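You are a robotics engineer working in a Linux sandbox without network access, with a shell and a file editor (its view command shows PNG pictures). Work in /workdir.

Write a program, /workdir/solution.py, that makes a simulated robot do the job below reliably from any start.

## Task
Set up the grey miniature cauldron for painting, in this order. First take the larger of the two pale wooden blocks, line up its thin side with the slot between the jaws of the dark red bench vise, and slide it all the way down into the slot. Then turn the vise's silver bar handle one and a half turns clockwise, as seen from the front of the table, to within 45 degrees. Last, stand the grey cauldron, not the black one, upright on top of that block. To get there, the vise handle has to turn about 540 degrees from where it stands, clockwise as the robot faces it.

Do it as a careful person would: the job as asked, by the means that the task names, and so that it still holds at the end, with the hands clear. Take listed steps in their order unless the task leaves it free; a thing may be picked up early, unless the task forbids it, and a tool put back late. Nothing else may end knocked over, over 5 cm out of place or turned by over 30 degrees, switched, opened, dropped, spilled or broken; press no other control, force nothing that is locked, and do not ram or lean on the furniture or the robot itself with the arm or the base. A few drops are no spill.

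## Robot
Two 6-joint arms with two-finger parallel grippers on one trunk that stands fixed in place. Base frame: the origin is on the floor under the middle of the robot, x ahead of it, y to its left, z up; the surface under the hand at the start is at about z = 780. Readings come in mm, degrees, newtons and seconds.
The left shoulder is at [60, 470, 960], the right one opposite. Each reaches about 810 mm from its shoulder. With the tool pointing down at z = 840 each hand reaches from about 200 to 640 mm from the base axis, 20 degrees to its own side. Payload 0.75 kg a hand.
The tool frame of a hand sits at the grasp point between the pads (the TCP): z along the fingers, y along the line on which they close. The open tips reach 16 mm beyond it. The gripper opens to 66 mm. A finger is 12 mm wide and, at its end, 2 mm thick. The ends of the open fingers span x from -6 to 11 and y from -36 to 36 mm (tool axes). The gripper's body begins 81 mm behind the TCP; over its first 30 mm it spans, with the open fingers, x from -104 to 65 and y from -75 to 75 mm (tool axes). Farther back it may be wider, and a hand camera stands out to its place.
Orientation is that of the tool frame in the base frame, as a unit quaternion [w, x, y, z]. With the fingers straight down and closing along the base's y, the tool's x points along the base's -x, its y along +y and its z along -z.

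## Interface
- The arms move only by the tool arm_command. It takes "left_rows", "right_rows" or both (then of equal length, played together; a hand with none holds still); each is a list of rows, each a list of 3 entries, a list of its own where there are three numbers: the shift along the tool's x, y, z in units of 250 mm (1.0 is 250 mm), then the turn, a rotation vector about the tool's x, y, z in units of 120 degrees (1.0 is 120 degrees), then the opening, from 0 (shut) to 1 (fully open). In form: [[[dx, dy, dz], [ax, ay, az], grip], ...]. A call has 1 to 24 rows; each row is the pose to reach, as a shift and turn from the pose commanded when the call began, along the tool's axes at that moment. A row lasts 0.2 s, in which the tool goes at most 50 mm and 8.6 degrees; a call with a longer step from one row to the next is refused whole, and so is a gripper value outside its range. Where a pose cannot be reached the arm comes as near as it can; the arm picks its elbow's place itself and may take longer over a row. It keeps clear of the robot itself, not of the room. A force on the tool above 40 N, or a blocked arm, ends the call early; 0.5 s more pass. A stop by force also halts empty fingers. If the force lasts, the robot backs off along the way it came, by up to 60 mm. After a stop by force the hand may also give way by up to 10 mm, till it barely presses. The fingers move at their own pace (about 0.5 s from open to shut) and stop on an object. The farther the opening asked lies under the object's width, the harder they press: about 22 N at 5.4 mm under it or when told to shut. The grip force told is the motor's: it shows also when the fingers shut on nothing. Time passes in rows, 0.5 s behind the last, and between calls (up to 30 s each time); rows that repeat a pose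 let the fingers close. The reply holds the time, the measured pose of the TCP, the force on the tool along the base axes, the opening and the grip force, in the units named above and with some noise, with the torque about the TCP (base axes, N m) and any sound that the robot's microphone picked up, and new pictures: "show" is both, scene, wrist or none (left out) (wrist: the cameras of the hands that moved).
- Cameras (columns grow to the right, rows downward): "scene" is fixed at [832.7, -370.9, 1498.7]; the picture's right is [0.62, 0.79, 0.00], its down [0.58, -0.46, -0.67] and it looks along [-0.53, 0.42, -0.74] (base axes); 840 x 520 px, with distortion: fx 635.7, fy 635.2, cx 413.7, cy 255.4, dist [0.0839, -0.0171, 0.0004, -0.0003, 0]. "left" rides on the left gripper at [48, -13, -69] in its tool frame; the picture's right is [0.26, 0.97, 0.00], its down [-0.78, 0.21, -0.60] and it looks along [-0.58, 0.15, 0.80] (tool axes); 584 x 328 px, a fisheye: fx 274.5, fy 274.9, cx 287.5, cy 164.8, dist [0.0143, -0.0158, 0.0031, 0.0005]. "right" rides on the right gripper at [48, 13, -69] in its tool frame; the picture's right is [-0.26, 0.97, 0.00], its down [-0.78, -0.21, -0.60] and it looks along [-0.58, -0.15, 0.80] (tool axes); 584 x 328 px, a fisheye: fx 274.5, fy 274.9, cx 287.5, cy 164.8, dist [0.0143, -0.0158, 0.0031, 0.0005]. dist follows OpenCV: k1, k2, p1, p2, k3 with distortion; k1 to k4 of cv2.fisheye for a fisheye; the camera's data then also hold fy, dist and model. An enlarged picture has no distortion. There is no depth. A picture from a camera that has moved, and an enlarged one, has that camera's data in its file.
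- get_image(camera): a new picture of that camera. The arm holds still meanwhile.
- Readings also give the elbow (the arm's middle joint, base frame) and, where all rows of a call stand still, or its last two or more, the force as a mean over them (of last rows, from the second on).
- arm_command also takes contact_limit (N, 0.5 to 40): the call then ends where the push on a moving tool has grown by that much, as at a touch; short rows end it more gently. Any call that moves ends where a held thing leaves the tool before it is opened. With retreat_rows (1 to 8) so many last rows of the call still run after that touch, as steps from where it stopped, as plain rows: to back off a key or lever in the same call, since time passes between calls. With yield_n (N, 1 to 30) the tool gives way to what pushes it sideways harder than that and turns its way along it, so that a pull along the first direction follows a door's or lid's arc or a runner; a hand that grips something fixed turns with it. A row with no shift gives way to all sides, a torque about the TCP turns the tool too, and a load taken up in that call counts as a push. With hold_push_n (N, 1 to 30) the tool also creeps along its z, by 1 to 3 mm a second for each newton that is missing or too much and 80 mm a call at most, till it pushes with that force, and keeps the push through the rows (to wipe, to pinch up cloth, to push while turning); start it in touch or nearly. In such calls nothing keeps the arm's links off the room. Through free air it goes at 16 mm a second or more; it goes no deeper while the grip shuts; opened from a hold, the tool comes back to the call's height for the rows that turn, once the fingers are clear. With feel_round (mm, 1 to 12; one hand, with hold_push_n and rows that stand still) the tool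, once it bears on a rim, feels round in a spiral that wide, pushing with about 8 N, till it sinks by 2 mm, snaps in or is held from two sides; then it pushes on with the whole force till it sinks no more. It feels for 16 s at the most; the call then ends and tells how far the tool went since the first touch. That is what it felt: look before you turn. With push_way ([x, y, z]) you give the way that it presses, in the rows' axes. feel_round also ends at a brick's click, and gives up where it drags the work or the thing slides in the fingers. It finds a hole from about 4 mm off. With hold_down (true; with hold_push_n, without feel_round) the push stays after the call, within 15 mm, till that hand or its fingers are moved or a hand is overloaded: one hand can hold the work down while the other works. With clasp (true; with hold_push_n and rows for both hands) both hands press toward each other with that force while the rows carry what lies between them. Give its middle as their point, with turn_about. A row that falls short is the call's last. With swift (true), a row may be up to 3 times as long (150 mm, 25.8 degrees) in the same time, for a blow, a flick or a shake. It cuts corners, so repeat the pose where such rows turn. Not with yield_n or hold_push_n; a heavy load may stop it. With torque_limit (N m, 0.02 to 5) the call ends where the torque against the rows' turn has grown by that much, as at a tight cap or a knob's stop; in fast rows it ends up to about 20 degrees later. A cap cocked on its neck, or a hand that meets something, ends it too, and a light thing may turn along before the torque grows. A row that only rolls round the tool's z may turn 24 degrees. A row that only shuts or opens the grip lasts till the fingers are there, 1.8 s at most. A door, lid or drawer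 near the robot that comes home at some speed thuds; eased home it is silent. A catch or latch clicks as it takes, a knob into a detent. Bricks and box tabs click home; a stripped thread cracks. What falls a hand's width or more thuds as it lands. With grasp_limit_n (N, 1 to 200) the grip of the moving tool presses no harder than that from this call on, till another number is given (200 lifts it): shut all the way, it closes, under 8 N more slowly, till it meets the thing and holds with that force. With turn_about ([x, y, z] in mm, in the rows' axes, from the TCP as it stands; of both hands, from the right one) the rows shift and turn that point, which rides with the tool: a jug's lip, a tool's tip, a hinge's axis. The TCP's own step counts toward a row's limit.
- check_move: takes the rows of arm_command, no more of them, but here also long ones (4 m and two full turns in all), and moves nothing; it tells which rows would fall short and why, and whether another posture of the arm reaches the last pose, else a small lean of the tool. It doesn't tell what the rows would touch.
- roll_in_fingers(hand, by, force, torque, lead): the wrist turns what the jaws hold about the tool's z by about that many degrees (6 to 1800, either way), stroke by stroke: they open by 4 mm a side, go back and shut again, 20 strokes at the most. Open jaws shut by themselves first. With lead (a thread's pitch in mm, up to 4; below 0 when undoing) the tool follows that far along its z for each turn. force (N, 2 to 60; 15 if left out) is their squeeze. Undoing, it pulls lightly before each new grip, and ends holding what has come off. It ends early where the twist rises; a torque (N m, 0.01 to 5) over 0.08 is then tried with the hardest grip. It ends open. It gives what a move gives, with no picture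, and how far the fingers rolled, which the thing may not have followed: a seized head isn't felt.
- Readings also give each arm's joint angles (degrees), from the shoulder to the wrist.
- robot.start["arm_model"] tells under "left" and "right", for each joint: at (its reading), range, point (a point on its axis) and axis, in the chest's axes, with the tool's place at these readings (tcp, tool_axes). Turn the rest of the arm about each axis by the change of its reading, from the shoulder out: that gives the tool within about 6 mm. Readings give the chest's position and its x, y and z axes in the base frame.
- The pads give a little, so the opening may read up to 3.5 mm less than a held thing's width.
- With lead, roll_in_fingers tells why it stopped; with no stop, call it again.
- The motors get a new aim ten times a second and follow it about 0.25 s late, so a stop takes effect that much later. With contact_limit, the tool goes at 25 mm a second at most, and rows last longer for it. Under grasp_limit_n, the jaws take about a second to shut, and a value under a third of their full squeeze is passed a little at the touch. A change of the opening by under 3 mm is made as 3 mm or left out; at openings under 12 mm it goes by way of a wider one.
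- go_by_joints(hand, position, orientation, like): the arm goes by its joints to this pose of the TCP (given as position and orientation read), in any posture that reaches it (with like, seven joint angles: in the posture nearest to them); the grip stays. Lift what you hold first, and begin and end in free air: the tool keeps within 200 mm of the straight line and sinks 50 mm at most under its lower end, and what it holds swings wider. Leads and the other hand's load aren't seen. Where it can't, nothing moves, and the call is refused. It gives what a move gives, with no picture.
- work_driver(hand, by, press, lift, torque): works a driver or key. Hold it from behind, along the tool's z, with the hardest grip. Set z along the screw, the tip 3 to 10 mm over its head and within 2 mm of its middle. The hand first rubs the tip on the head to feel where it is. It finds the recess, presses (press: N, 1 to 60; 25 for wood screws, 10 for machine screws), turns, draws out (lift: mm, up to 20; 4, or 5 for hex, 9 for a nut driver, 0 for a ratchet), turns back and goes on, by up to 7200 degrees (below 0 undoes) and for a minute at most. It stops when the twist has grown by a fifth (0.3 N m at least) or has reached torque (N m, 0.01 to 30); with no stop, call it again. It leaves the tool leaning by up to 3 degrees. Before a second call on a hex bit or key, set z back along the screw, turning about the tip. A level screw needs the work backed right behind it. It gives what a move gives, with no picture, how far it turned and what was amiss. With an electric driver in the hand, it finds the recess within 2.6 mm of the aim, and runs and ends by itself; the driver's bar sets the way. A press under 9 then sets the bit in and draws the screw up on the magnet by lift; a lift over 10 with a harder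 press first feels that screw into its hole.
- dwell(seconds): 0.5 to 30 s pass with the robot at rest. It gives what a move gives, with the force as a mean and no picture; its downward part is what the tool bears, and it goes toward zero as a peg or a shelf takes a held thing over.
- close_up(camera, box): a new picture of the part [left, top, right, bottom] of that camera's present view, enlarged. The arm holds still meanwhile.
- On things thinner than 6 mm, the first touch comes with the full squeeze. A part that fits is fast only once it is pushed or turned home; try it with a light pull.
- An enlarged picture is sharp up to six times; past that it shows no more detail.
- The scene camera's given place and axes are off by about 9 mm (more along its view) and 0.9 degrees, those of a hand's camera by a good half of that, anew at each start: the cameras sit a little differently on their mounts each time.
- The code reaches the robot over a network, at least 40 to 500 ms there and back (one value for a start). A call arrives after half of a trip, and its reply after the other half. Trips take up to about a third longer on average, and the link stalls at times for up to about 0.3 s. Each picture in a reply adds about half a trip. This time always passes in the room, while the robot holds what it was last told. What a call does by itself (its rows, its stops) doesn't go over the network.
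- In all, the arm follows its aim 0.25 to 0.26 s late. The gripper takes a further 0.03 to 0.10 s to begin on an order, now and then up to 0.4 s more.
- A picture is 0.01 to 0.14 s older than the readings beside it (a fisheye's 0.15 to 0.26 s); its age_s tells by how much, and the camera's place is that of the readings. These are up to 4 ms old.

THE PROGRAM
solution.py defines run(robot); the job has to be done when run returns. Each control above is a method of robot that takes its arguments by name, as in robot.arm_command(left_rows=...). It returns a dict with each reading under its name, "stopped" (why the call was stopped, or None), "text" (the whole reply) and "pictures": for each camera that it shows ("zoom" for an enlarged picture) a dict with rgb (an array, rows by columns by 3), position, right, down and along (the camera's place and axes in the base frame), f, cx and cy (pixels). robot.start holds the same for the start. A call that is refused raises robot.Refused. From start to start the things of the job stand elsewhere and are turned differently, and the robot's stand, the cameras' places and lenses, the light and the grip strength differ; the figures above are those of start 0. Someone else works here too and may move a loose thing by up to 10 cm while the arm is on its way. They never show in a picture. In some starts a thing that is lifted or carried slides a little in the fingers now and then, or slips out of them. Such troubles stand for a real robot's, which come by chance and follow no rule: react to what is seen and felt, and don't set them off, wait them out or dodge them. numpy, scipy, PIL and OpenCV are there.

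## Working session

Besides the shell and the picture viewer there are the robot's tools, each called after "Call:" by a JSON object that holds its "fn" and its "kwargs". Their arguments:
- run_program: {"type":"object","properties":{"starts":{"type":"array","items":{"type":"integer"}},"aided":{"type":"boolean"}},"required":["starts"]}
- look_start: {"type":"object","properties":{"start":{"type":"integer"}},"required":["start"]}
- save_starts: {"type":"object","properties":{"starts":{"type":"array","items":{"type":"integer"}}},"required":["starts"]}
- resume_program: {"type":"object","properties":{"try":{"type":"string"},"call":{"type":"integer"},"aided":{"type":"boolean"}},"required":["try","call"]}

Start 0 reads:
clock: 0.0
left_position: [282.5, 65.2, 1077.0]
left_orientation: [-0.003, 0.0, 1.0, 0.006]
left_ft_force: [0.2, 0.1, 0.5]
left_wrist_torque: [-0.03, -0.01, -0.01]
left_finger_gap: 65.9
left_finger_force: 0.1
left_joint angles: [61.2, 22.8, 0.0, 55.0, 0.0, 102.9, 61.2]
left_elbow: [143.1, 319.8, 1213.0]
right_position: [375.0, -285.4, 1036.1]
right_orientation: [-0.004, 0.0, 1.0, -0.004]
right_ft_force: [-0.5, -0.4, 0.3]
right_wrist_torque: [0.0, 0.0, 0.01]
right_finger_gap: 65.9
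right_finger_force: 0.2
right_joint angles: [30.4, 1.7, 0.0, 92.6, 0.0, 86.4, 30.3]
right_elbow: [118.8, -435.0, 1258.0]
chest position: [0.3, -0.1, 960.1]
chest axes: [[1.0, 0.0, 0.0], [0.0, 1.0, 0.0], [0.0, 0.0, 1.0]]
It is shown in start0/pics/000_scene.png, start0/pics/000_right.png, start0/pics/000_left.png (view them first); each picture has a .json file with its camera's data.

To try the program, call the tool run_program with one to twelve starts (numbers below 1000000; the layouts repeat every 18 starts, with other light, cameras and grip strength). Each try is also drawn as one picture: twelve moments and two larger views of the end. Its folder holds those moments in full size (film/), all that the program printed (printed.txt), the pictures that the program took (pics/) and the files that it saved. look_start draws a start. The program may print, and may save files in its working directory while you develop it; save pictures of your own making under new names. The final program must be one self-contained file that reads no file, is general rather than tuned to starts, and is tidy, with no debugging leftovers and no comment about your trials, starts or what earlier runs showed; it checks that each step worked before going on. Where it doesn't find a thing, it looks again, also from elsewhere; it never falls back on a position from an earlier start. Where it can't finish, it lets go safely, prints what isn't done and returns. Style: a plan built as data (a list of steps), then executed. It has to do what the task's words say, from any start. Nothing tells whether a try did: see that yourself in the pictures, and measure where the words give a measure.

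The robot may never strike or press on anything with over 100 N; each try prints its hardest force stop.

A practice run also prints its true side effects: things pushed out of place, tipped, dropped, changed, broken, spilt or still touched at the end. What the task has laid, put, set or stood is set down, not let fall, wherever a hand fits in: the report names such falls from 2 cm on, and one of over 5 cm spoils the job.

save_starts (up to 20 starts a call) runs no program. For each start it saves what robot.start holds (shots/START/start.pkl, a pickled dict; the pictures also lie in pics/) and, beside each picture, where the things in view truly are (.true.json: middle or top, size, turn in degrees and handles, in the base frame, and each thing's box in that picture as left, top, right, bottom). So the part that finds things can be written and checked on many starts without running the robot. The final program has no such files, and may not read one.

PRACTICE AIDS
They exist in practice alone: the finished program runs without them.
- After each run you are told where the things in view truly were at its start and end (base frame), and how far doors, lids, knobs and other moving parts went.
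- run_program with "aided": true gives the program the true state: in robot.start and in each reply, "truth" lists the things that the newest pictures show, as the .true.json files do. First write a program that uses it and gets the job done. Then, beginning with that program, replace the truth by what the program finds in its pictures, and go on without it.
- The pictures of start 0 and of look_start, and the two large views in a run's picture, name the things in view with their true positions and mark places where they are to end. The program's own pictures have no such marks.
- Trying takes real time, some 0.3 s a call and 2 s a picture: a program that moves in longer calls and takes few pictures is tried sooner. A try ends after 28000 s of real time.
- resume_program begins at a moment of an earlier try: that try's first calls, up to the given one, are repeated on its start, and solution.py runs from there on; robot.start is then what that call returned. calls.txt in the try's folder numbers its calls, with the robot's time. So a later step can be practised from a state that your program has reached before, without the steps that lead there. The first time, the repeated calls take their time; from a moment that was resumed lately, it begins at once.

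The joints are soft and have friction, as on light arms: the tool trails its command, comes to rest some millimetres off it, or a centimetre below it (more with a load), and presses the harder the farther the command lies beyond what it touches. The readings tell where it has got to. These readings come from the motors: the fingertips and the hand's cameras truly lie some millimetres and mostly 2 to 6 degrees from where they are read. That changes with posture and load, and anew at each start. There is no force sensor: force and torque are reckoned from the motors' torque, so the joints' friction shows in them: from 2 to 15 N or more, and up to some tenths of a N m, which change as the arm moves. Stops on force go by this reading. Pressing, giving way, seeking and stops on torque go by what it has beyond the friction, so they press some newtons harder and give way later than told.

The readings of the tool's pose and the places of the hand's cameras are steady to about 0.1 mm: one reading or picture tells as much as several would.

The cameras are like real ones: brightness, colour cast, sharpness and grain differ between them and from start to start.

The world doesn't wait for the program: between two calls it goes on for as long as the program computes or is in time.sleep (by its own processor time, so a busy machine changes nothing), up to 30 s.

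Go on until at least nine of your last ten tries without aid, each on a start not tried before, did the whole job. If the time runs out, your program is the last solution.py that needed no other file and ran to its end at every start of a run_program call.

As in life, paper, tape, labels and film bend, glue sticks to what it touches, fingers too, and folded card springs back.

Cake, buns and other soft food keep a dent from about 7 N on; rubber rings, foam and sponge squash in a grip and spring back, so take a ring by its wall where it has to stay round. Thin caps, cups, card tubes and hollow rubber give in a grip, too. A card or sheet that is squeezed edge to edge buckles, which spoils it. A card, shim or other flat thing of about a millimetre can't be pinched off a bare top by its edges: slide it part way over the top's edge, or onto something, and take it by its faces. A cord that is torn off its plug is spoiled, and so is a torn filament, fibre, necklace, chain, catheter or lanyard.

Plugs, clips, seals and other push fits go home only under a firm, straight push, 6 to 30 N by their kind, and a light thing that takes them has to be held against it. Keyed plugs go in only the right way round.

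```bash
cd /workdir; ls -laR . | head -50; cat start0/pics/*.json; nproc; free -g; python3 -c "import cv2, numpy, scipy; print(cv2.__version__, numpy.__version__, scipy.__version__)"
```

```text
.:
total 16
drwxr-xr-x  4 agent agent 4096 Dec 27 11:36 .
drwxr-xr-x 22 root  root  4096 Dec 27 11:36 ..
drwxr-xr-x  2 agent agent 4096 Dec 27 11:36 pics
drwxr-xr-x  3 agent agent 4096 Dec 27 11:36 start0

./pics:
total 8
drwxr-xr-x 2 agent agent 4096 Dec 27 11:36 .
drwxr-xr-x 4 agent agent 4096 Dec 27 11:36 ..

./start0:
total 12
drwxr-xr-x 3 agent agent 4096 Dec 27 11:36 .
drwxr-xr-x 4 agent agent 4096 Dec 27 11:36 ..
drwxr-xr-x 2 agent agent 4096 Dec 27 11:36 pics

./start0/pics:
total 1172
drwxr-xr-x 2 agent agent   4096 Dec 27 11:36 .
drwxr-xr-x 3 agent agent   4096 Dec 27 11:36 ..
-rw-r--r-- 1 agent agent    270 Jan  1  1970 000_left.json
-rw-r--r-- 1 agent agent 246014 Jan  1  1970 000_left.png
-rw-r--r-- 1 agent agent    274 Jan  1  1970 000_right.json
-rw-r--r-- 1 agent agent 264413 Jan  1  1970 000_right.png
-rw-r--r-- 1 agent agent    275 Jan  1  1970 000_scene.json
-rw-r--r-- 1 agent agent 659919 Jan  1  1970 000_scene.png
{"position": [235.5, 51.9, 1147.4], "right": [-0.2552, 0.9668, 0.0129], "down": [0.7786, 0.1977, 0.5957], "along": [0.5733, 0.162, -0.8032], "f": 274.5, "cx": 287.5, "cy": 164.8, "fy": 274.9, "dist": [0.0143, -0.0158, 0.0031, 0.0005], "model": "fisheye", "age_s": 0.179}{"position": [327.7, -271.9, 1105.0], "right": [0.2567, 0.9665, -0.0083], "down": [0.7809, -0.2023, 0.591], "along": [0.5695, -0.1581, -0.8067], "f": 274.5, "cx": 287.5, "cy": 164.8, "fy": 274.9, "dist": [0.0143, -0.0158, 0.0031, 0.0005], "model": "fisheye", "age_s": 0.168}{"position": [832.7, -370.9, 1498.7], "right": [0.6178, 0.7864, 0.0], "down": [0.5821, -0.4573, -0.6723], "along":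 [-0.5287, 0.4153, -0.7403], "f": 635.7, "cx": 413.7, "cy": 255.4, "fy": 635.2, "dist": [0.0839, -0.0171, 0.0004, -0.0003, 0], "model": "radial", "age_s": 0.141}2
               total        used        free      shared  buff/cache   available
Mem:               3           0           3           0           0           3
Swap:              0           0           0
4.12.0 2.3.5 1.16.1
```

View /workdir/start0/pics/000_scene.png

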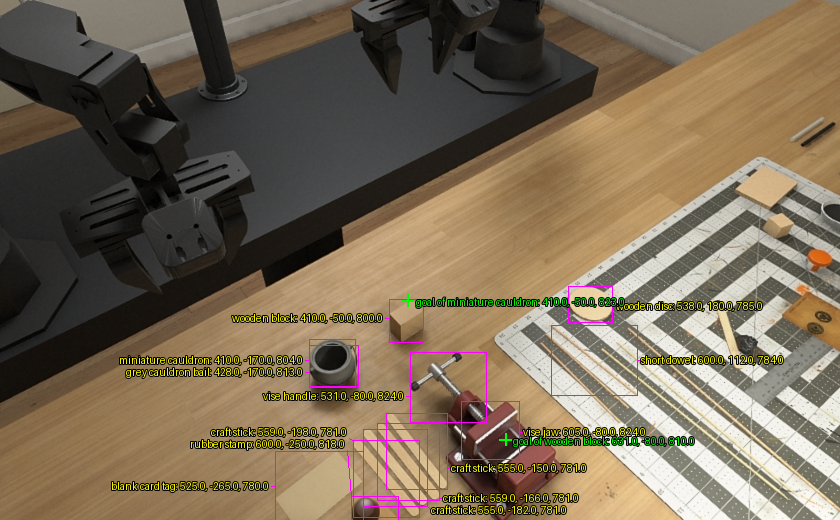

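View /workdir/start0/pics/000_right.png

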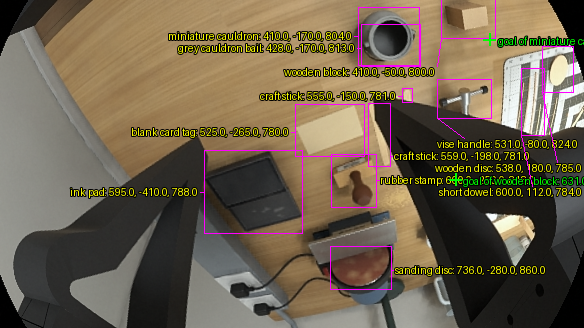

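View /workdir/start0/pics/000_left.png

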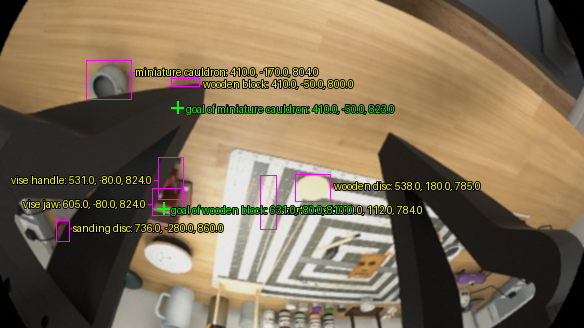

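Call:
{"fn": "save_starts", "kwargs": {"starts": [0,1,2,3,4,5,6,7,8,9,10,11,12,13,14,15,16,17]}}

```text
shots/0: start.pkl, pics/000_scene.true.json, pics/000_right.true.json, pics/000_left.true.json
shots/1: start.pkl, pics/000_scene.true.json, pics/000_right.true.json, pics/000_left.true.json
shots/2: start.pkl, pics/000_scene.true.json, pics/000_right.true.json, pics/000_left.true.json
shots/3: start.pkl, pics/000_scene.true.json, pics/000_right.true.json, pics/000_left.true.json
shots/4: start.pkl, pics/000_scene.true.json, pics/000_right.true.json, pics/000_left.true.json
shots/5: start.pkl, pics/000_scene.true.json, pics/000_right.true.json, pics/000_left.true.json
shots/6: start.pkl, pics/000_scene.true.json, pics/000_right.true.json, pics/000_left.true.json
shots/7: start.pkl, pics/000_scene.true.json, pics/000_right.true.json, pics/000_left.true.json
shots/8: start.pkl, pics/000_scene.true.json, pics/000_right.true.json, pics/000_left.true.json
shots/9: start.pkl, pics/000_scene.true.json, pics/000_right.true.json, pics/000_left.true.json
shots/10: start.pkl, pics/000_scene.true.json, pics/000_right.true.json, pics/000_left.true.json
shots/11: start.pkl, pics/000_scene.true.json, pics/000_right.true.json, pics/000_left.true.json
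shots/12: start.pkl, pics/000_scene.true.json, pics/000_right.true.json, pics/000_left.true.json
shots/13: start.pkl, pics/000_scene.true.json, pics/000_right.true.json, pics/000_left.true.json
shots/14: start.pkl, pics/000_scene.true.json, pics/000_right.true.json, pics/000_left.true.json
shots/15: start.pkl, pics/000_scene.true.json, pics/000_right.true.json, pics/000_left.true.json
shots/16: start.pkl, pics/000_scene.true.json, pics/000_right.true.json, pics/000_left.true.json
shots/17: start.pkl, pics/000_scene.true.json, pics/000_right.true.json, pics/000_left.true.json
```

```bash
cd /workdir; cat shots/0/pics/000_scene.true.json; echo; python3 -c "
import pickle
d=pickle.load(open('shots/0/start.pkl','rb'))
for k,v in d.items():
    if k=='pictures':
        for c,p in v.items(): print(c,{a:(b if a!='rgb' else b.shape) for a,b in p.items()})
    else: print(k,':',v)
"
```

```text
{"time_s": 0.0, "things": [{"name": "wooden block", "centre": [410.0, -50.0, 800.0], "size": [40.0, 25.0, 40.0], "yaw": -90.0, "tilt": 0, "foot_top_z": [780.0, 820.0], "box": [389, 299, 423, 342]}, {"name": "vise jaws", "top": [631.0, -80.0, 810.0], "size": [48.0, 30.0], "yaw": -90.0}, {"name": "vise handle", "centre": [531.0, -80.0, 824.0], "handles": [[508.0, -104.0, 824.0]], "moves": "turns", "axis": [1.0, 0.0, 0.0], "pivot": [560.0, -80.0, 824.0], "now": 0.0, "shut_open": [-1440.0, 3720.0], "box": [410, 352, 486, 422]}, {"name": "miniature cauldron", "centre": [410.0, -170.0, 804.0], "size": [58.0, 58.0, 48.0], "yaw": -90.0, "tilt": 0, "foot_top_z": [780.0, 828.0], "box": [309, 339, 355, 387]}, {"name": "grey cauldron bail", "centre": [428.0, -170.0, 813.0], "handles": [[441.0, -170.0, 807.0]], "moves": "turns", "axis": [0.0, -1.0, 0.0], "pivot": [410.0, -170.0, 821.0], "now": -115.0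, "shut_open": [-115.0, 115.0], "box": [309, 345, 358, 386]}, {"name": "blank card tag", "centre": [525.0, -265.0, 780.0], "size": [85.0, 50.0, 1.0], "yaw": -87.0, "tilt": 0, "foot_top_z": [780.0, 781.0], "box": [275, 451, 363, 523]}, {"name": "rubber stamp", "centre": [600.0, -250.0, 818.0], "size": [62.0, 30.0, 77.0], "yaw": -85.0, "tilt": 0, "foot_top_z": [780.0, 857.0], "box": [351, 496, 398, 522]}, {"name": "craft stick", "centre": [559.0, -198.0, 781.0], "size": [114.0, 11.0, 2.0], "yaw": 2.0, "tilt": 0, "foot_top_z": [780.0, 782.0], "box": [353, 440, 419, 517]}, {"name": "craft stick", "centre": [555.0, -182.0, 781.0], "size": [114.0, 11.0, 2.0], "yaw": 1.0, "tilt": 0, "foot_top_z": [780.0, 782.0], "box": [363, 429, 427, 506]}, {"name": "craft stick", "centre": [559.0, -166.0, 781.0], "size": [114.0, 11.0, 2.0], "yaw": -1.0, "tilt": 0, "foot_top_z": [780.0, 782.0], "box": [377, 423, 439, 500]}, {"name": "craft stick", "centre": [555.0, -150.0, 781.0], "size": [114.0, 11.0, 2.0], "yaw": -2.0, "tilt": 0, "foot_top_z": [780.0, 782.0], "box": [386, 413, 447, 489]}, {"name": "ink pad", "centre": [595.0, -410.0, 788.0], "size": [110.0, 144.0, 16.0], "yaw": -90.0, "tilt": 0, "foot_top_z": [780.0, 796.0]}, {"name": "vise jaw", "centre": [605.0, -80.0, 824.0], "moves": "slides", "axis": [1.0, 0.0, 0.0], "now": 0.0, "shut_open": [31.0, -12.0], "box": [461, 401, 519, 459]}, {"name": "wooden disc", "centre": [538.0, 180.0, 785.0], "size": [60.0, 60.0, 6.0], "yaw": -90.0, "tilt": 0, "foot_top_z": [782.0, 788.0], "box": [568, 286, 612, 322]}, {"name": "sanding disc", "centre": [736.0, -280.0, 860.0], "moves": "turns", "axis": [1.0, 0.0, 0.0], "pivot": [736.0, -280.0, 860.0], "now": 0.0, "shut_open": [0.0, 360.0]}, {"name": "short dowel", "centre": [600.0, 112.0, 784.0], "size":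 [140.0, 3.0, 3.0], "yaw": 2.0, "tilt": 0, "foot_top_z": [782.0, 786.0], "box": [551, 325, 637, 395]}]}
stopped : None
text : clock: 0.0
left_position: [282.5, 65.2, 1077.0]
left_orientation: [-0.003, 0.0, 1.0, 0.006]
left_ft_force: [0.2, 0.1, 0.5]
left_wrist_torque: [-0.03, -0.01, -0.01]
left_finger_gap: 65.9
left_finger_force: 0.1
left_joint angles: [61.2, 22.8, 0.0, 55.0, 0.0, 102.9, 61.2]
left_elbow: [143.1, 319.8, 1213.0]
right_position: [375.0, -285.4, 1036.1]
right_orientation: [-0.004, 0.0, 1.0, -0.004]
right_ft_force: [-0.5, -0.4, 0.3]
right_wrist_torque: [0.0, 0.0, 0.01]
right_finger_gap: 65.9
right_finger_force: 0.2
right_joint angles: [30.4, 1.7, 0.0, 92.6, 0.0, 86.4, 30.3]
right_elbow: [118.8, -435.0, 1258.0]
chest position: [0.3, -0.1, 960.1]
chest axes: [[1.0, 0.0, 0.0], [0.0, 1.0, 0.0], [0.0, 0.0, 1.0]]
clock : 0.0
left_position : [282.5, 65.2, 1077.0]
left_orientation : [-0.003, 0.0, 1.0, 0.006]
left_ft_force : [0.2, 0.1, 0.5]
left_wrist_torque : [-0.03, -0.01, -0.01]
left_finger_gap : 65.9
left_finger_force : 0.1
left_joint angles : [61.2, 22.8, 0.0, 55.0, 0.0, 102.9, 61.2]
left_elbow : [143.1, 319.8, 1213.0]
right_position : [375.0, -285.4, 1036.1]
right_orientation : [-0.004, 0.0, 1.0, -0.004]
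right_ft_force : [-0.5, -0.4, 0.3]
right_wrist_torque : [0.0, 0.0, 0.01]
right_finger_gap : 65.9
right_finger_force : 0.2
right_joint angles : [30.4, 1.7, 0.0, 92.6, 0.0, 86.4, 30.3]
right_elbow : [118.8, -435.0, 1258.0]
chest position : [0.3, -0.1, 960.1]
chest axes : [[1.0, 0.0, 0.0], [0.0, 1.0, 0.0], [0.0, 0.0, 1.0]]
scene {'position': array([ 832.7, -370.9, 1498.7]), 'right': array([0.6178, 0.7864, 0.    ]), 'down': array([ 0.5821, -0.4573, -0.6723]), 'along': array([-0.5287,  0.4153, -0.7403]), 'f': 635.7, 'cx': 413.7, 'cy': 255.4, 'fy': 635.2, 'dist': array([ 0.0839, -0.0171,  0.0004, -0.0003,  0.    ]), 'model': 'radial', 'age_s': 0.141, 'rgb': (520, 840, 3)}
right {'position': array([ 327.7, -271.9, 1105. ]), 'right': array([ 0.2567,  0.9665, -0.0083]), 'down': array([ 0.7809, -0.2023,  0.591 ]), 'along': array([ 0.5695, -0.1581, -0.8067]), 'f': 274.5, 'cx': 287.5, 'cy': 164.8, 'fy': 274.9, 'dist': array([ 0.0143, -0.0158,  0.0031,  0.0005]), 'model': 'fisheye', 'age_s': 0.168, 'rgb': (328, 584, 3)}
left {'position': array([ 235.5,   51.9, 1147.4]), 'right': array([-0.2552,  0.9668,  0.0129]), 'down': array([0.7786, 0.1977, 0.5957]), 'along': array([ 0.5733,  0.162 , -0.8032]), 'f': 274.5, 'cx': 287.5, 'cy': 164.8, 'fy': 274.9, 'dist': array([ 0.0143, -0.0158,  0.0031,  0.0005]), 'model': 'fisheye', 'age_s': 0.179, 'rgb': (328, 584, 3)}
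arm_model : {'left': {'at': [61.2, 22.82, 0.0, 54.99, -0.02, 102.94, 61.17], 'range': [[-175.0, 175.0], [-104.0, 70.0], [0.0, 0.0], [2.0, 178.0], [-175.0, 175.0], [-105.0, 126.0], [-175.0, 175.0]], 'point': [[60.0, 470.0, -48.0], [60.0, 470.0, 0.0], [60.0, 470.0, 0.0], [142.5, 319.9, 253.4], [236.7, 148.6, 295.6], [283.8, 63.0, 316.8], [283.2, 64.2, 212.0]], 'axis': [[0.0, 0.0, -1.0], [0.8763, 0.4818, 0.0], [0.0, 0.0, 0.0], [0.8763, 0.4818, 0.0], [-0.471, 0.8565, -0.2111], [0.8762, 0.4819, 0.0003], [0.0061, -0.0116, 0.9999]], 'slides': [False, False, False, False, False, False, False], 'tcp': [282.7, 65.3, 117.0], 'tool_axes': [[-1.0, -0.0005, 0.0053], [-0.0004, 0.9999, 0.0116], [-0.0053, 0.0116, -0.9999]]}, 'right': {'at': [30.41, 1.66, 0.0, 92.6, -0.04, 86.43, 30.34], 'range': [[-175.0, 175.0], [-104.0, 70.0], [0.0, 0.0], [2.0, 178.0], [-175.0, 175.0], [-105.0, 126.0], [-175.0, 175.0]], 'point': [[60.0, -470.0, -48.1], [60.0, -470.0, 0.0], [60.0, -470.0, 0.0], [118.8, -435.5, 298.1], [290.9, -334.5, 283.3], [376.9, -284.0, 275.9], [375.8, -284.7, 171.1]], 'axis': [[0.0, 0.0, 1.0], [-0.5062, 0.8624, 0.0], [0.0, 0.0, 0.0], [-0.5062, 0.8624, 0.0], [0.86, 0.5048, -0.0743], [-0.5062, 0.8624, -0.0007], [-0.0101, -0.0067, -0.9999]], 'slides': [False, False, False, False, False, False, False], 'tcp': [374.9, -285.4, 76.1], 'tool_axes': [[-1.0, -0.0005, 0.0093], [-0.0006, 1.0, -0.0067], [-0.0093, -0.0067, -0.9999]]}}
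```

```bash
cd /workdir; python3 -c "
from PIL import Image
for k in range(3):
    W=Image.new('RGB',(840*2,520*3))
    for i in range(6):
        W.paste(Image.open(f'shots/{k*6+i}/pics/000_scene.png'),((i%2)*840,(i//2)*520))
    W.save(f'pics/m{k}.png')
"
```

```text
(no output)
```

View /workdir/pics/m0.png

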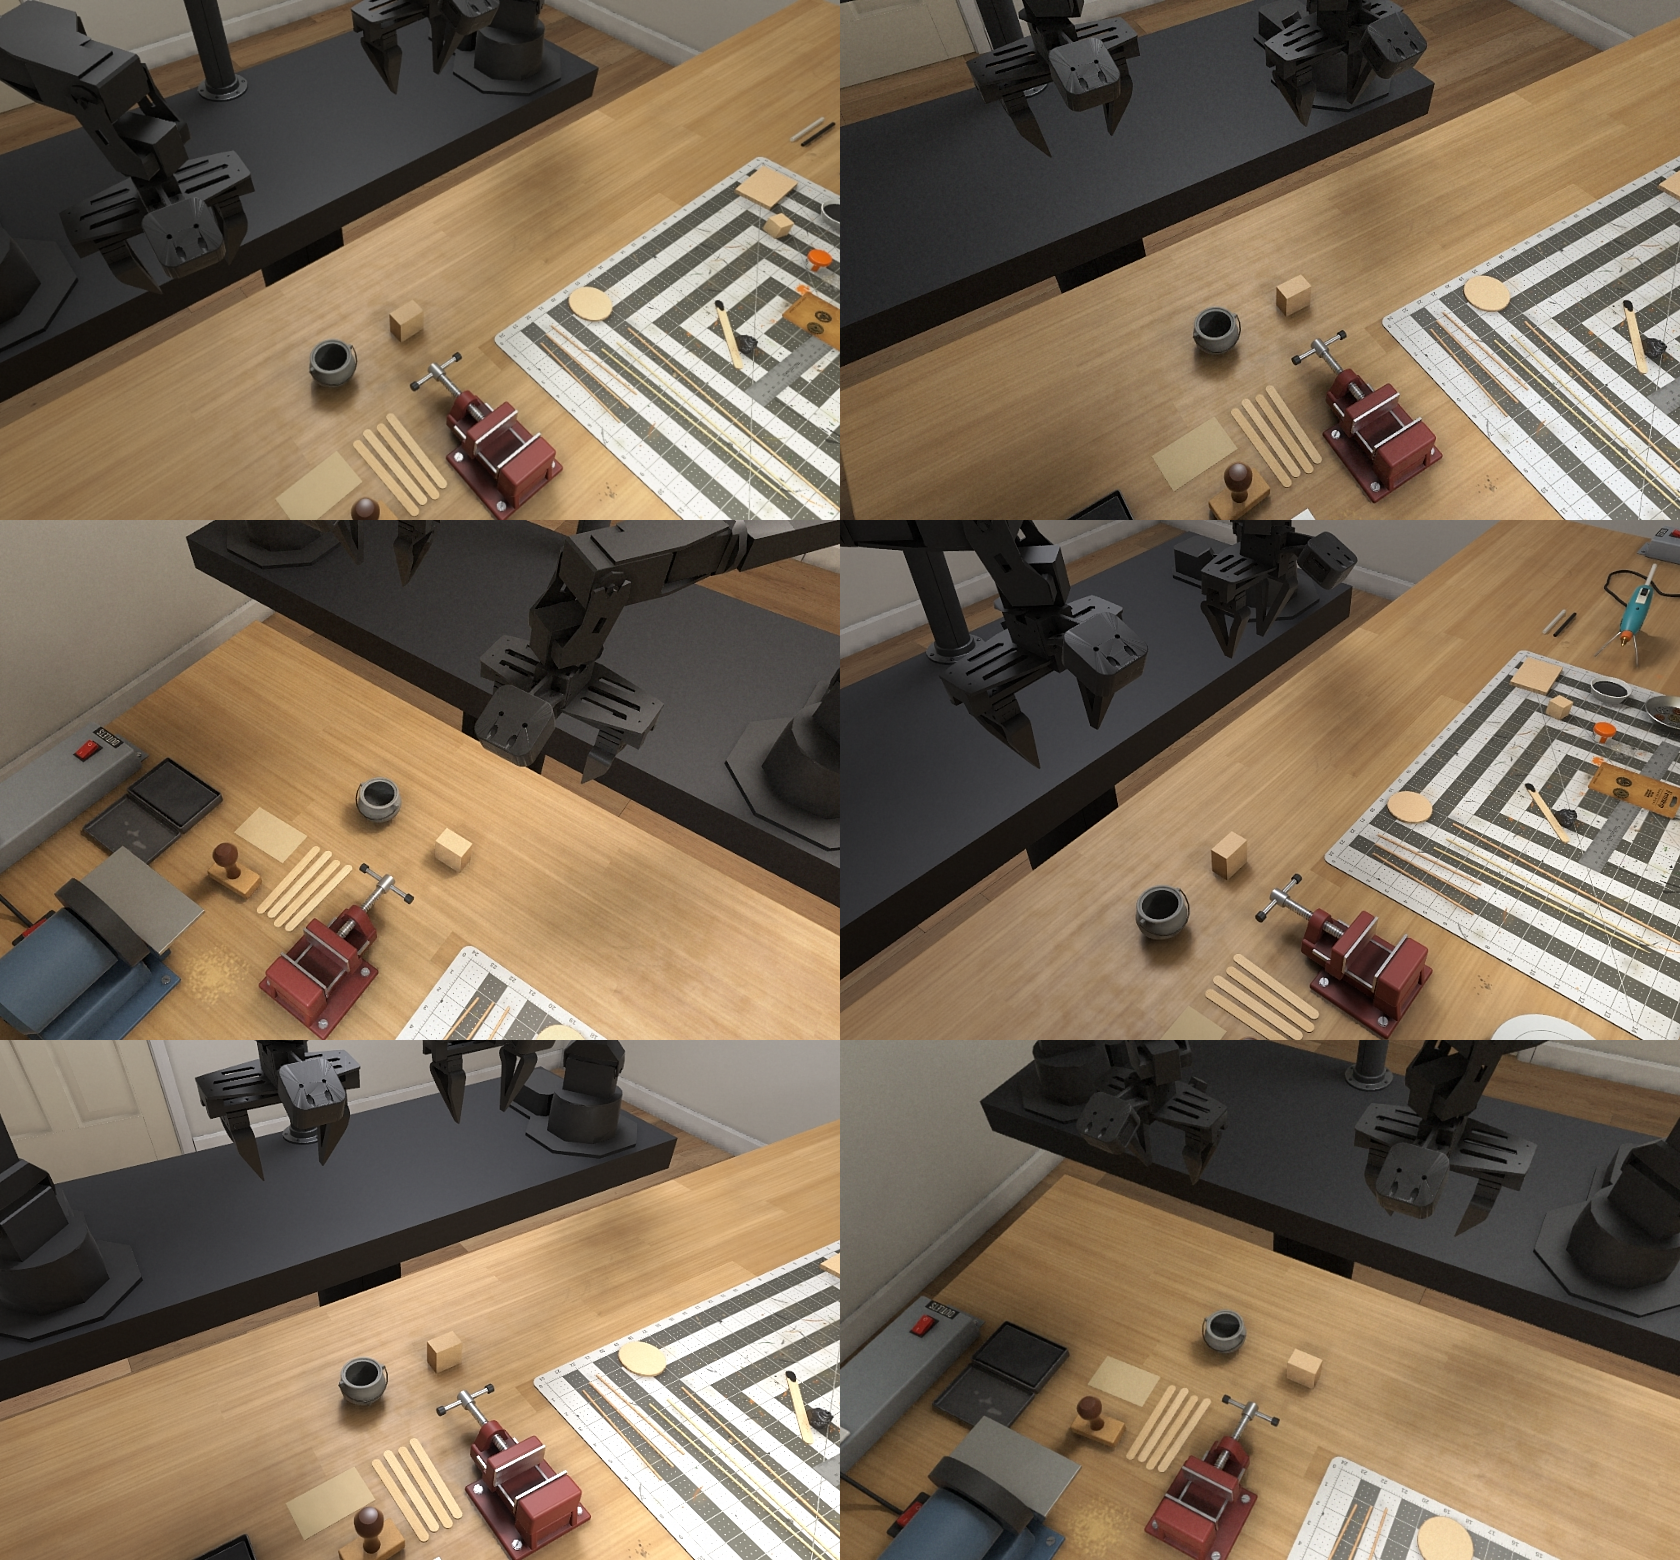

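```bash
cd /workdir; python3 -c "
import json,pickle
for s in range(18):
    d=pickle.load(open(f'shots/{s}/start.pkl','rb'))
    T={}
    names=set()
    for c in ['scene','left','right']:
        for t in json.load(open(f'shots/{s}/pics/000_{c}.true.json'))['things']:
            T[t['name']]=t; names.add(t['name'])
    print(s,'L',d['left_position'],'R',d['right_position'],'chest',d['chest position'],'cam',d['pictures']['scene']['position'])
    for n in T:
        if any(k in n for k in ['block','vise','cauldron']):
            t=T[n]; print('    ',n,{k:v for k,v in t.items() if k not in('name','box','moves','shut_open','foot_top_z','tilt')})
" | cut -c1-220 | head -80
```

```text
0 L [282.5, 65.2, 1077.0] R [375.0, -285.4, 1036.1] chest [0.3, -0.1, 960.1] cam [ 832.7 -370.9 1498.7]
     wooden block {'centre': [410.0, -50.0, 800.0], 'size': [40.0, 25.0, 40.0], 'yaw': -90.0}
     vise jaws {'top': [631.0, -80.0, 810.0], 'size': [48.0, 30.0], 'yaw': -90.0}
     vise handle {'centre': [531.0, -80.0, 824.0], 'handles': [[508.0, -104.0, 824.0]], 'axis': [1.0, 0.0, 0.0], 'pivot': [560.0, -80.0, 824.0], 'now': 0.0}
     miniature cauldron {'centre': [410.0, -170.0, 804.0], 'size': [58.0, 58.0, 48.0], 'yaw': -90.0}
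     grey cauldron bail {'centre': [428.0, -170.0, 813.0], 'handles': [[441.0, -170.0, 807.0]], 'axis': [0.0, -1.0, 0.0], 'pivot': [410.0, -170.0, 821.0], 'now': -115.0}
     vise jaw {'centre': [605.0, -80.0, 824.0], 'axis': [1.0, 0.0, 0.0], 'now': 0.0}
1 L [353.1, 224.6, 1046.2] R [285.5, -50.3, 1070.3] chest [0.2, -0.2, 960.0] cam [ 843.  -174.5 1488.7]
     wooden block {'centre': [410.0, 150.0, 800.0], 'size': [40.0, 25.0, 40.0], 'yaw': -90.0}
     vise jaws {'top': [631.0, 120.0, 810.0], 'size': [48.0, 30.0], 'yaw': -90.0}
     vise handle {'centre': [531.0, 120.0, 824.0], 'handles': [[508.0, 96.0, 824.0]], 'axis': [1.0, 0.0, 0.0], 'pivot': [560.0, 120.0, 824.0], 'now': 0.0}
     miniature cauldron {'centre': [410.0, 30.0, 804.0], 'size': [58.0, 58.0, 48.0], 'yaw': -90.0}
     grey cauldron bail {'centre': [428.0, 30.0, 813.0], 'handles': [[441.0, 30.0, 807.0]], 'axis': [0.0, -1.0, 0.0], 'pivot': [410.0, 30.0, 821.0], 'now': -115.0}
     vise jaw {'centre': [605.0, 120.0, 824.0], 'axis': [1.0, 0.0, 0.0], 'now': 0.0}
2 L [395.6, 241.7, 1043.1] R [284.0, -58.3, 1066.7] chest [-0.0, -0.1, 959.9] cam [ 792.6  368.2 1523.3]
     wooden block {'centre': [410.0, 150.0, 800.0], 'size': [40.0, 25.0, 40.0], 'yaw': -90.0}
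     vise jaws {'top': [631.0, 120.0, 810.0], 'size': [48.0, 30.0], 'yaw': -90.0}
     vise handle {'centre': [531.0, 120.0, 824.0], 'handles': [[508.0, 96.0, 824.0]], 'axis': [1.0, 0.0, 0.0], 'pivot': [560.0, 120.0, 824.0], 'now': 0.0}
     miniature cauldron {'centre': [410.0, 30.0, 804.0], 'size': [58.0, 58.0, 48.0], 'yaw': -90.0}
     grey cauldron bail {'centre': [428.0, 30.0, 813.0], 'handles': [[441.0, 30.0, 807.0]], 'axis': [0.0, -1.0, 0.0], 'pivot': [410.0, 30.0, 821.0], 'now': -115.0}
     vise jaw {'centre': [605.0, 120.0, 824.0], 'axis': [1.0, 0.0, 0.0], 'now': 0.0}
3 L [344.5, 82.6, 1023.3] R [359.5, -214.5, 1060.2] chest [0.1, -0.2, 960.0] cam [ 781.5 -485.7 1435.8]
     wooden block {'centre': [410.0, -50.0, 800.0], 'size': [40.0, 25.0, 40.0], 'yaw': -90.0}
     vise jaws {'top': [631.0, -80.0, 810.0], 'size': [48.0, 30.0], 'yaw': -90.0}
     vise handle {'centre': [531.0, -80.0, 824.0], 'handles': [[508.0, -104.0, 824.0]], 'axis': [1.0, 0.0, 0.0], 'pivot': [560.0, -80.0, 824.0], 'now': 0.0}
     miniature cauldron {'centre': [410.0, -170.0, 804.0], 'size': [58.0, 58.0, 48.0], 'yaw': -90.0}
     grey cauldron bail {'centre': [428.0, -170.0, 813.0], 'handles': [[441.0, -170.0, 807.0]], 'axis': [0.0, -1.0, 0.0], 'pivot': [410.0, -170.0, 821.0], 'now': -115.0}
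     vise jaw {'centre': [605.0, -80.0, 824.0], 'axis': [1.0, 0.0, 0.0], 'now': 0.0}
4 L [277.3, 84.3, 1063.1] R [307.8, -176.1, 1073.3] chest [0.0, 0.0, 960.1] cam [ 911.1 -352.9 1409.1]
     wooden block {'centre': [410.0, -50.0, 800.0], 'size': [40.0, 25.0, 40.0], 'yaw': -90.0}
     vise jaws {'top': [631.0, -80.0, 810.0], 'size': [48.0, 30.0], 'yaw': -90.0}
     vise handle {'centre': [531.0, -80.0, 824.0], 'handles': [[508.0, -104.0, 824.0]], 'axis': [1.0, 0.0, 0.0], 'pivot': [560.0, -80.0, 824.0], 'now': 0.0}
     miniature cauldron {'centre': [410.0, -170.0, 804.0], 'size': [58.0, 58.0, 48.0], 'yaw': -90.0}
     grey cauldron bail {'centre': [428.0, -170.0, 813.0], 'handles': [[441.0, -170.0, 807.0]], 'axis': [0.0, -1.0, 0.0], 'pivot': [410.0, -170.0, 821.0], 'now': -115.0}
     vise jaw {'centre': [605.0, -80.0, 824.0], 'axis': [1.0, 0.0, 0.0], 'now': 0.0}
5 L [346.5, 235.5, 1071.5] R [347.4, -70.0, 1020.8] chest [-0.1, 0.2, 960.1] cam [ 830.8  297.2 1522.6]
     wooden block {'centre': [410.0, 150.0, 800.0], 'size': [40.0, 25.0, 40.0], 'yaw': -90.0}
     vise jaws {'top': [631.0, 120.0, 810.0], 'size': [48.0, 30.0], 'yaw': -90.0}
     vise handle {'centre': [531.0, 120.0, 824.0], 'handles': [[508.0, 96.0, 824.0]], 'axis': [1.0, 0.0, 0.0], 'pivot': [560.0, 120.0, 824.0], 'now': 0.0}
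     miniature cauldron {'centre': [410.0, 30.0, 804.0], 'size': [58.0, 58.0, 48.0], 'yaw': -90.0}
     grey cauldron bail {'centre': [428.0, 30.0, 813.0], 'handles': [[441.0, 30.0, 807.0]], 'axis': [0.0, -1.0, 0.0], 'pivot': [410.0, 30.0, 821.0], 'now': -115.0}
     vise jaw {'centre': [605.0, 120.0, 824.0], 'axis': [1.0, 0.0, 0.0], 'now': 0.0}
6 L [355.9, 219.6, 1028.8] R [347.3, -67.0, 993.8] chest [0.1, -0.0, 960.0] cam [ 993.6   59.7 1397.4]
     wooden block {'centre': [410.0, 150.0, 800.0], 'size': [40.0, 25.0, 40.0], 'yaw': -90.0}
     vise jaws {'top': [631.0, 120.0, 810.0], 'size': [48.0, 30.0], 'yaw': -90.0}
     vise handle {'centre': [531.0, 120.0, 824.0], 'handles': [[508.0, 96.0, 824.0]], 'axis': [1.0, 0.0, 0.0], 'pivot': [560.0, 120.0, 824.0], 'now': 0.0}
     miniature cauldron {'centre': [410.0, 30.0, 804.0], 'size': [58.0, 58.0, 48.0], 'yaw': -90.0}
     grey cauldron bail {'centre': [428.0, 30.0, 813.0], 'handles': [[441.0, 30.0, 807.0]], 'axis': [0.0, -1.0, 0.0], 'pivot': [410.0, 30.0, 821.0], 'now': -115.0}
     vise jaw {'centre': [605.0, 120.0, 824.0], 'axis': [1.0, 0.0, 0.0], 'now': 0.0}
7 L [352.6, 36.5, 1029.2] R [304.4, -181.0, 1123.4] chest [0.1, -0.0, 959.9] cam [ 351.6 -612.5 1477.7]
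     wooden block {'centre': [410.0, -50.0, 800.0], 'size': [40.0, 25.0, 40.0], 'yaw': -90.0}
     vise jaws {'top': [631.0, -80.0, 810.0], 'size': [48.0, 30.0], 'yaw': -90.0}
     vise handle {'centre': [531.0, -80.0, 824.0], 'handles': [[508.0, -104.0, 824.0]], 'axis': [1.0, 0.0, 0.0], 'pivot': [560.0, -80.0, 824.0], 'now': 0.0}
     miniature cauldron {'centre': [410.0, -170.0, 804.0], 'size': [58.0, 58.0, 48.0], 'yaw': -90.0}
     grey cauldron bail {'centre': [428.0, -170.0, 813.0], 'handles': [[441.0, -170.0, 807.0]], 'axis': [0.0, -1.0, 0.0], 'pivot': [410.0, -170.0, 821.0], 'now': -115.0}
     vise jaw {'centre': [605.0, -80.0, 824.0], 'axis': [1.0, 0.0, 0.0], 'now': 0.0}
8 L [358.4, 275.0, 1080.3] R [285.9, -48.2, 1040.2] chest [-0.1, -0.0, 959.9] cam [ 908.6  487.5 1341.8]
     wooden block {'centre': [410.0, 150.0, 800.0], 'size': [40.0, 25.0, 40.0], 'yaw': -90.0}
     vise jaws {'top': [631.0, 120.0, 810.0], 'size': [48.0, 30.0], 'yaw': -90.0}
     vise handle {'centre': [531.0, 120.0, 824.0], 'handles': [[508.0, 96.0, 824.0]], 'axis': [1.0, 0.0, 0.0], 'pivot': [560.0, 120.0, 824.0], 'now': 0.0}
     miniature cauldron {'centre': [410.0, 30.0, 804.0], 'size': [58.0, 58.0, 48.0], 'yaw': -90.0}
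     grey cauldron bail {'centre': [428.0, 30.0, 813.0], 'handles': [[441.0, 30.0, 807.0]], 'axis': [0.0, -1.0, 0.0], 'pivot': [410.0, 30.0, 821.0], 'now': -115.0}
     vise jaw {'centre': [605.0, 120.0, 824.0], 'axis': [1.0, 0.0, 0.0], 'now': 0.0}
9 L [287.6, 38.0, 1070.8] R [291.1, -202.1, 1105.5] chest [0.0, -0.0, 960.0] cam [ 799.4 -240.1 1564.4]
     wooden block {'centre': [410.0, -50.0, 800.0], 'size': [40.0, 25.0, 40.0], 'yaw': -90.0}
     vise jaws {'top': [631.0, -80.0, 810.0], 'size': [48.0, 30.0], 'yaw': -90.0}
     vise handle {'centre': [531.0, -80.0, 824.0], 'handles': [[508.0, -104.0, 824.0]], 'axis': [1.0, 0.0, 0.0], 'pivot': [560.0, -80.0, 824.0], 'now': 0.0}
     miniature cauldron {'centre': [410.0, -170.0, 804.0], 'size': [58.0, 58.0, 48.0], 'yaw': -90.0}
     grey cauldron bail {'centre': [428.0, -170.0, 813.0], 'handles': [[441.0, -170.0, 807.0]], 'axis': [0.0, -1.0, 0.0], 'pivot': [410.0, -170.0, 821.0], 'now': -115.0}
     vise jaw {'centre': [605.0, -80.0, 824.0], 'axis': [1.0, 0.0, 0.0], 'now': 0.0}
10 L [393.8, 295.5, 1054.8] R [349.9, -52.9, 993.3] chest [-0.2, -0.1, 960.1] cam [ 965.9  216.4 1423.8]
     wooden block {'centre': [410.0, 150.0, 800.0], 'size': [40.0, 25.0, 40.0], 'yaw': -90.0}
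     vise handle {'centre': [531.0, 120.0, 824.0], 'handles': [[508.0, 96.0, 824.0]], 'axis': [1.0, 0.0, 0.0], 'pivot': [560.0, 120.0, 824.0], 'now': 0.0}
     miniature cauldron {'centre': [410.0, 30.0, 804.0], 'size': [58.0, 58.0, 48.0], 'yaw': -90.0}
     grey cauldron bail {'centre': [428.0, 30.0, 813.0], 'handles': [[441.0, 30.0, 807.0]], 'axis': [0.0, -1.0, 0.0], 'pivot': [410.0, 30.0, 821.0], 'now': -115.0}
     vise jaw {'centre': [605.0, 120.0, 824.0], 'axis': [1.0, 0.0, 0.0], 'now': 0.0}
11 L [349.9, 52.7, 993.8] R [300.2, -188.6, 1108.3] chest [0.1, -0.0, 959.9] cam [ 826.1 -378.  1485. ]
     wooden block {'centre': [410.0, -50.0, 800.0], 'size': [40.0, 25.0, 40.0], 'yaw': -90.0}
     vise jaws {'top': [631.0, -80.0, 810.0], 'size': [48.0, 30.0], 'yaw': -90.0}
     vise handle {'centre': [531.0, -80.0, 824.0], 'handles': [[508.0, -104.0, 824.0]], 'axis': [1.0, 0.0, 0.0], 'pivot': [560.0, -80.0, 824.0], 'now': 0.0}
```

```bash
cd /workdir; python3 -c "
import json,pickle
for s in range(18):
    d=pickle.load(open(f'shots/{s}/start.pkl','rb'))
    T={}
    names=set()
    for c in ['scene','left','right']:
        for t in json.load(open(f'shots/{s}/pics/000_{c}.true.json'))['things']:
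            T[t['name']]=t; names.add(t['name'])
    print(s,'cam',d['pictures']['scene']['position'], round(d['pictures']['scene']['f']), 'blk',T['wooden block']['centre'],T['wooden block']['yaw'],'caul',T['miniature cauldron']['centre'],T['vise handle']['pivot'],T['vise handle']['axis'],T['vise handle']['now'], d['pictures']['left']['f'],d['pictures']['right']['f'])
print(names)
" 
```

```text
0 cam [ 832.7 -370.9 1498.7] 636 blk [410.0, -50.0, 800.0] -90.0 caul [410.0, -170.0, 804.0] [560.0, -80.0, 824.0] [1.0, 0.0, 0.0] 0.0 274.5 274.5
1 cam [ 843.  -174.5 1488.7] 654 blk [410.0, 150.0, 800.0] -90.0 caul [410.0, 30.0, 804.0] [560.0, 120.0, 824.0] [1.0, 0.0, 0.0] 0.0 274.5 274.5
2 cam [ 792.6  368.2 1523.3] 664 blk [410.0, 150.0, 800.0] -90.0 caul [410.0, 30.0, 804.0] [560.0, 120.0, 824.0] [1.0, 0.0, 0.0] 0.0 274.5 274.5
3 cam [ 781.5 -485.7 1435.8] 694 blk [410.0, -50.0, 800.0] -90.0 caul [410.0, -170.0, 804.0] [560.0, -80.0, 824.0] [1.0, 0.0, 0.0] 0.0 274.5 274.5
4 cam [ 911.1 -352.9 1409.1] 616 blk [410.0, -50.0, 800.0] -90.0 caul [410.0, -170.0, 804.0] [560.0, -80.0, 824.0] [1.0, 0.0, 0.0] 0.0 274.5 274.5
5 cam [ 830.8  297.2 1522.6] 627 blk [410.0, 150.0, 800.0] -90.0 caul [410.0, 30.0, 804.0] [560.0, 120.0, 824.0] [1.0, 0.0, 0.0] 0.0 274.5 274.5
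6 cam [ 993.6   59.7 1397.4] 646 blk [410.0, 150.0, 800.0] -90.0 caul [410.0, 30.0, 804.0] [560.0, 120.0, 824.0] [1.0, 0.0, 0.0] 0.0 274.5 274.5
7 cam [ 351.6 -612.5 1477.7] 694 blk [410.0, -50.0, 800.0] -90.0 caul [410.0, -170.0, 804.0] [560.0, -80.0, 824.0] [1.0, 0.0, 0.0] 0.0 274.5 274.5
8 cam [ 908.6  487.5 1341.8] 694 blk [410.0, 150.0, 800.0] -90.0 caul [410.0, 30.0, 804.0] [560.0, 120.0, 824.0] [1.0, 0.0, 0.0] 0.0 274.5 274.5
9 cam [ 799.4 -240.1 1564.4] 611 blk [410.0, -50.0, 800.0] -90.0 caul [410.0, -170.0, 804.0] [560.0, -80.0, 824.0] [1.0, 0.0, 0.0] 0.0 274.5 274.5
10 cam [ 965.9  216.4 1423.8] 622 blk [410.0, 150.0, 800.0] -90.0 caul [410.0, 30.0, 804.0] [560.0, 120.0, 824.0] [1.0, 0.0, 0.0] 0.0 274.5 274.5
11 cam [ 826.1 -378.  1485. ] 623 blk [410.0, -50.0, 800.0] -90.0 caul [410.0, -170.0, 804.0] [560.0, -80.0, 824.0] [1.0, 0.0, 0.0] 0.0 274.5 274.5
12 cam [ 808.4 -175.6 1572. ] 591 blk [410.0, -50.0, 800.0] -90.0 caul [410.0, -170.0, 804.0] [560.0, -80.0, 824.0] [1.0, 0.0, 0.0] 0.0 274.5 274.5
13 cam [ 852.2 -259.4 1426.8] 694 blk [410.0, 150.0, 800.0] -90.0 caul [410.0, 30.0, 804.0] [560.0, 120.0, 824.0] [1.0, 0.0, 0.0] 0.0 274.5 274.5
14 cam [ 536.9  471.9 1415. ] 694 blk [410.0, -50.0, 800.0] -90.0 caul [410.0, -170.0, 804.0] [560.0, -80.0, 824.0] [1.0, 0.0, 0.0] 0.0 274.5 274.5
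15 cam [ 966.6   47.1 1427.9] 622 blk [410.0, 150.0, 800.0] -90.0 caul [410.0, 30.0, 804.0] [560.0, 120.0, 824.0] [1.0, 0.0, 0.0] 0.0 274.5 274.5
16 cam [ 815.   384.3 1355.5] 694 blk [410.0, -50.0, 800.0] -90.0 caul [410.0, -170.0, 804.0] [560.0, -80.0, 824.0] [1.0, 0.0, 0.0] 0.0 274.5 274.5
17 cam [ 843.3   89.1 1552.2] 594 blk [410.0, 150.0, 800.0] -90.0 caul [410.0, 30.0, 804.0] [560.0, 120.0, 824.0] [1.0, 0.0, 0.0] 0.0 274.5 274.5
{'right outlet switch', 'ink pad', 'miniature cauldron', 'wooden block', 'sanding disc', 'vise jaw', 'grey cauldron bail', 'craft stick', 'rubber stamp', 'wooden disc', 'vise jaws', 'vise handle', 'blank card tag'}
```

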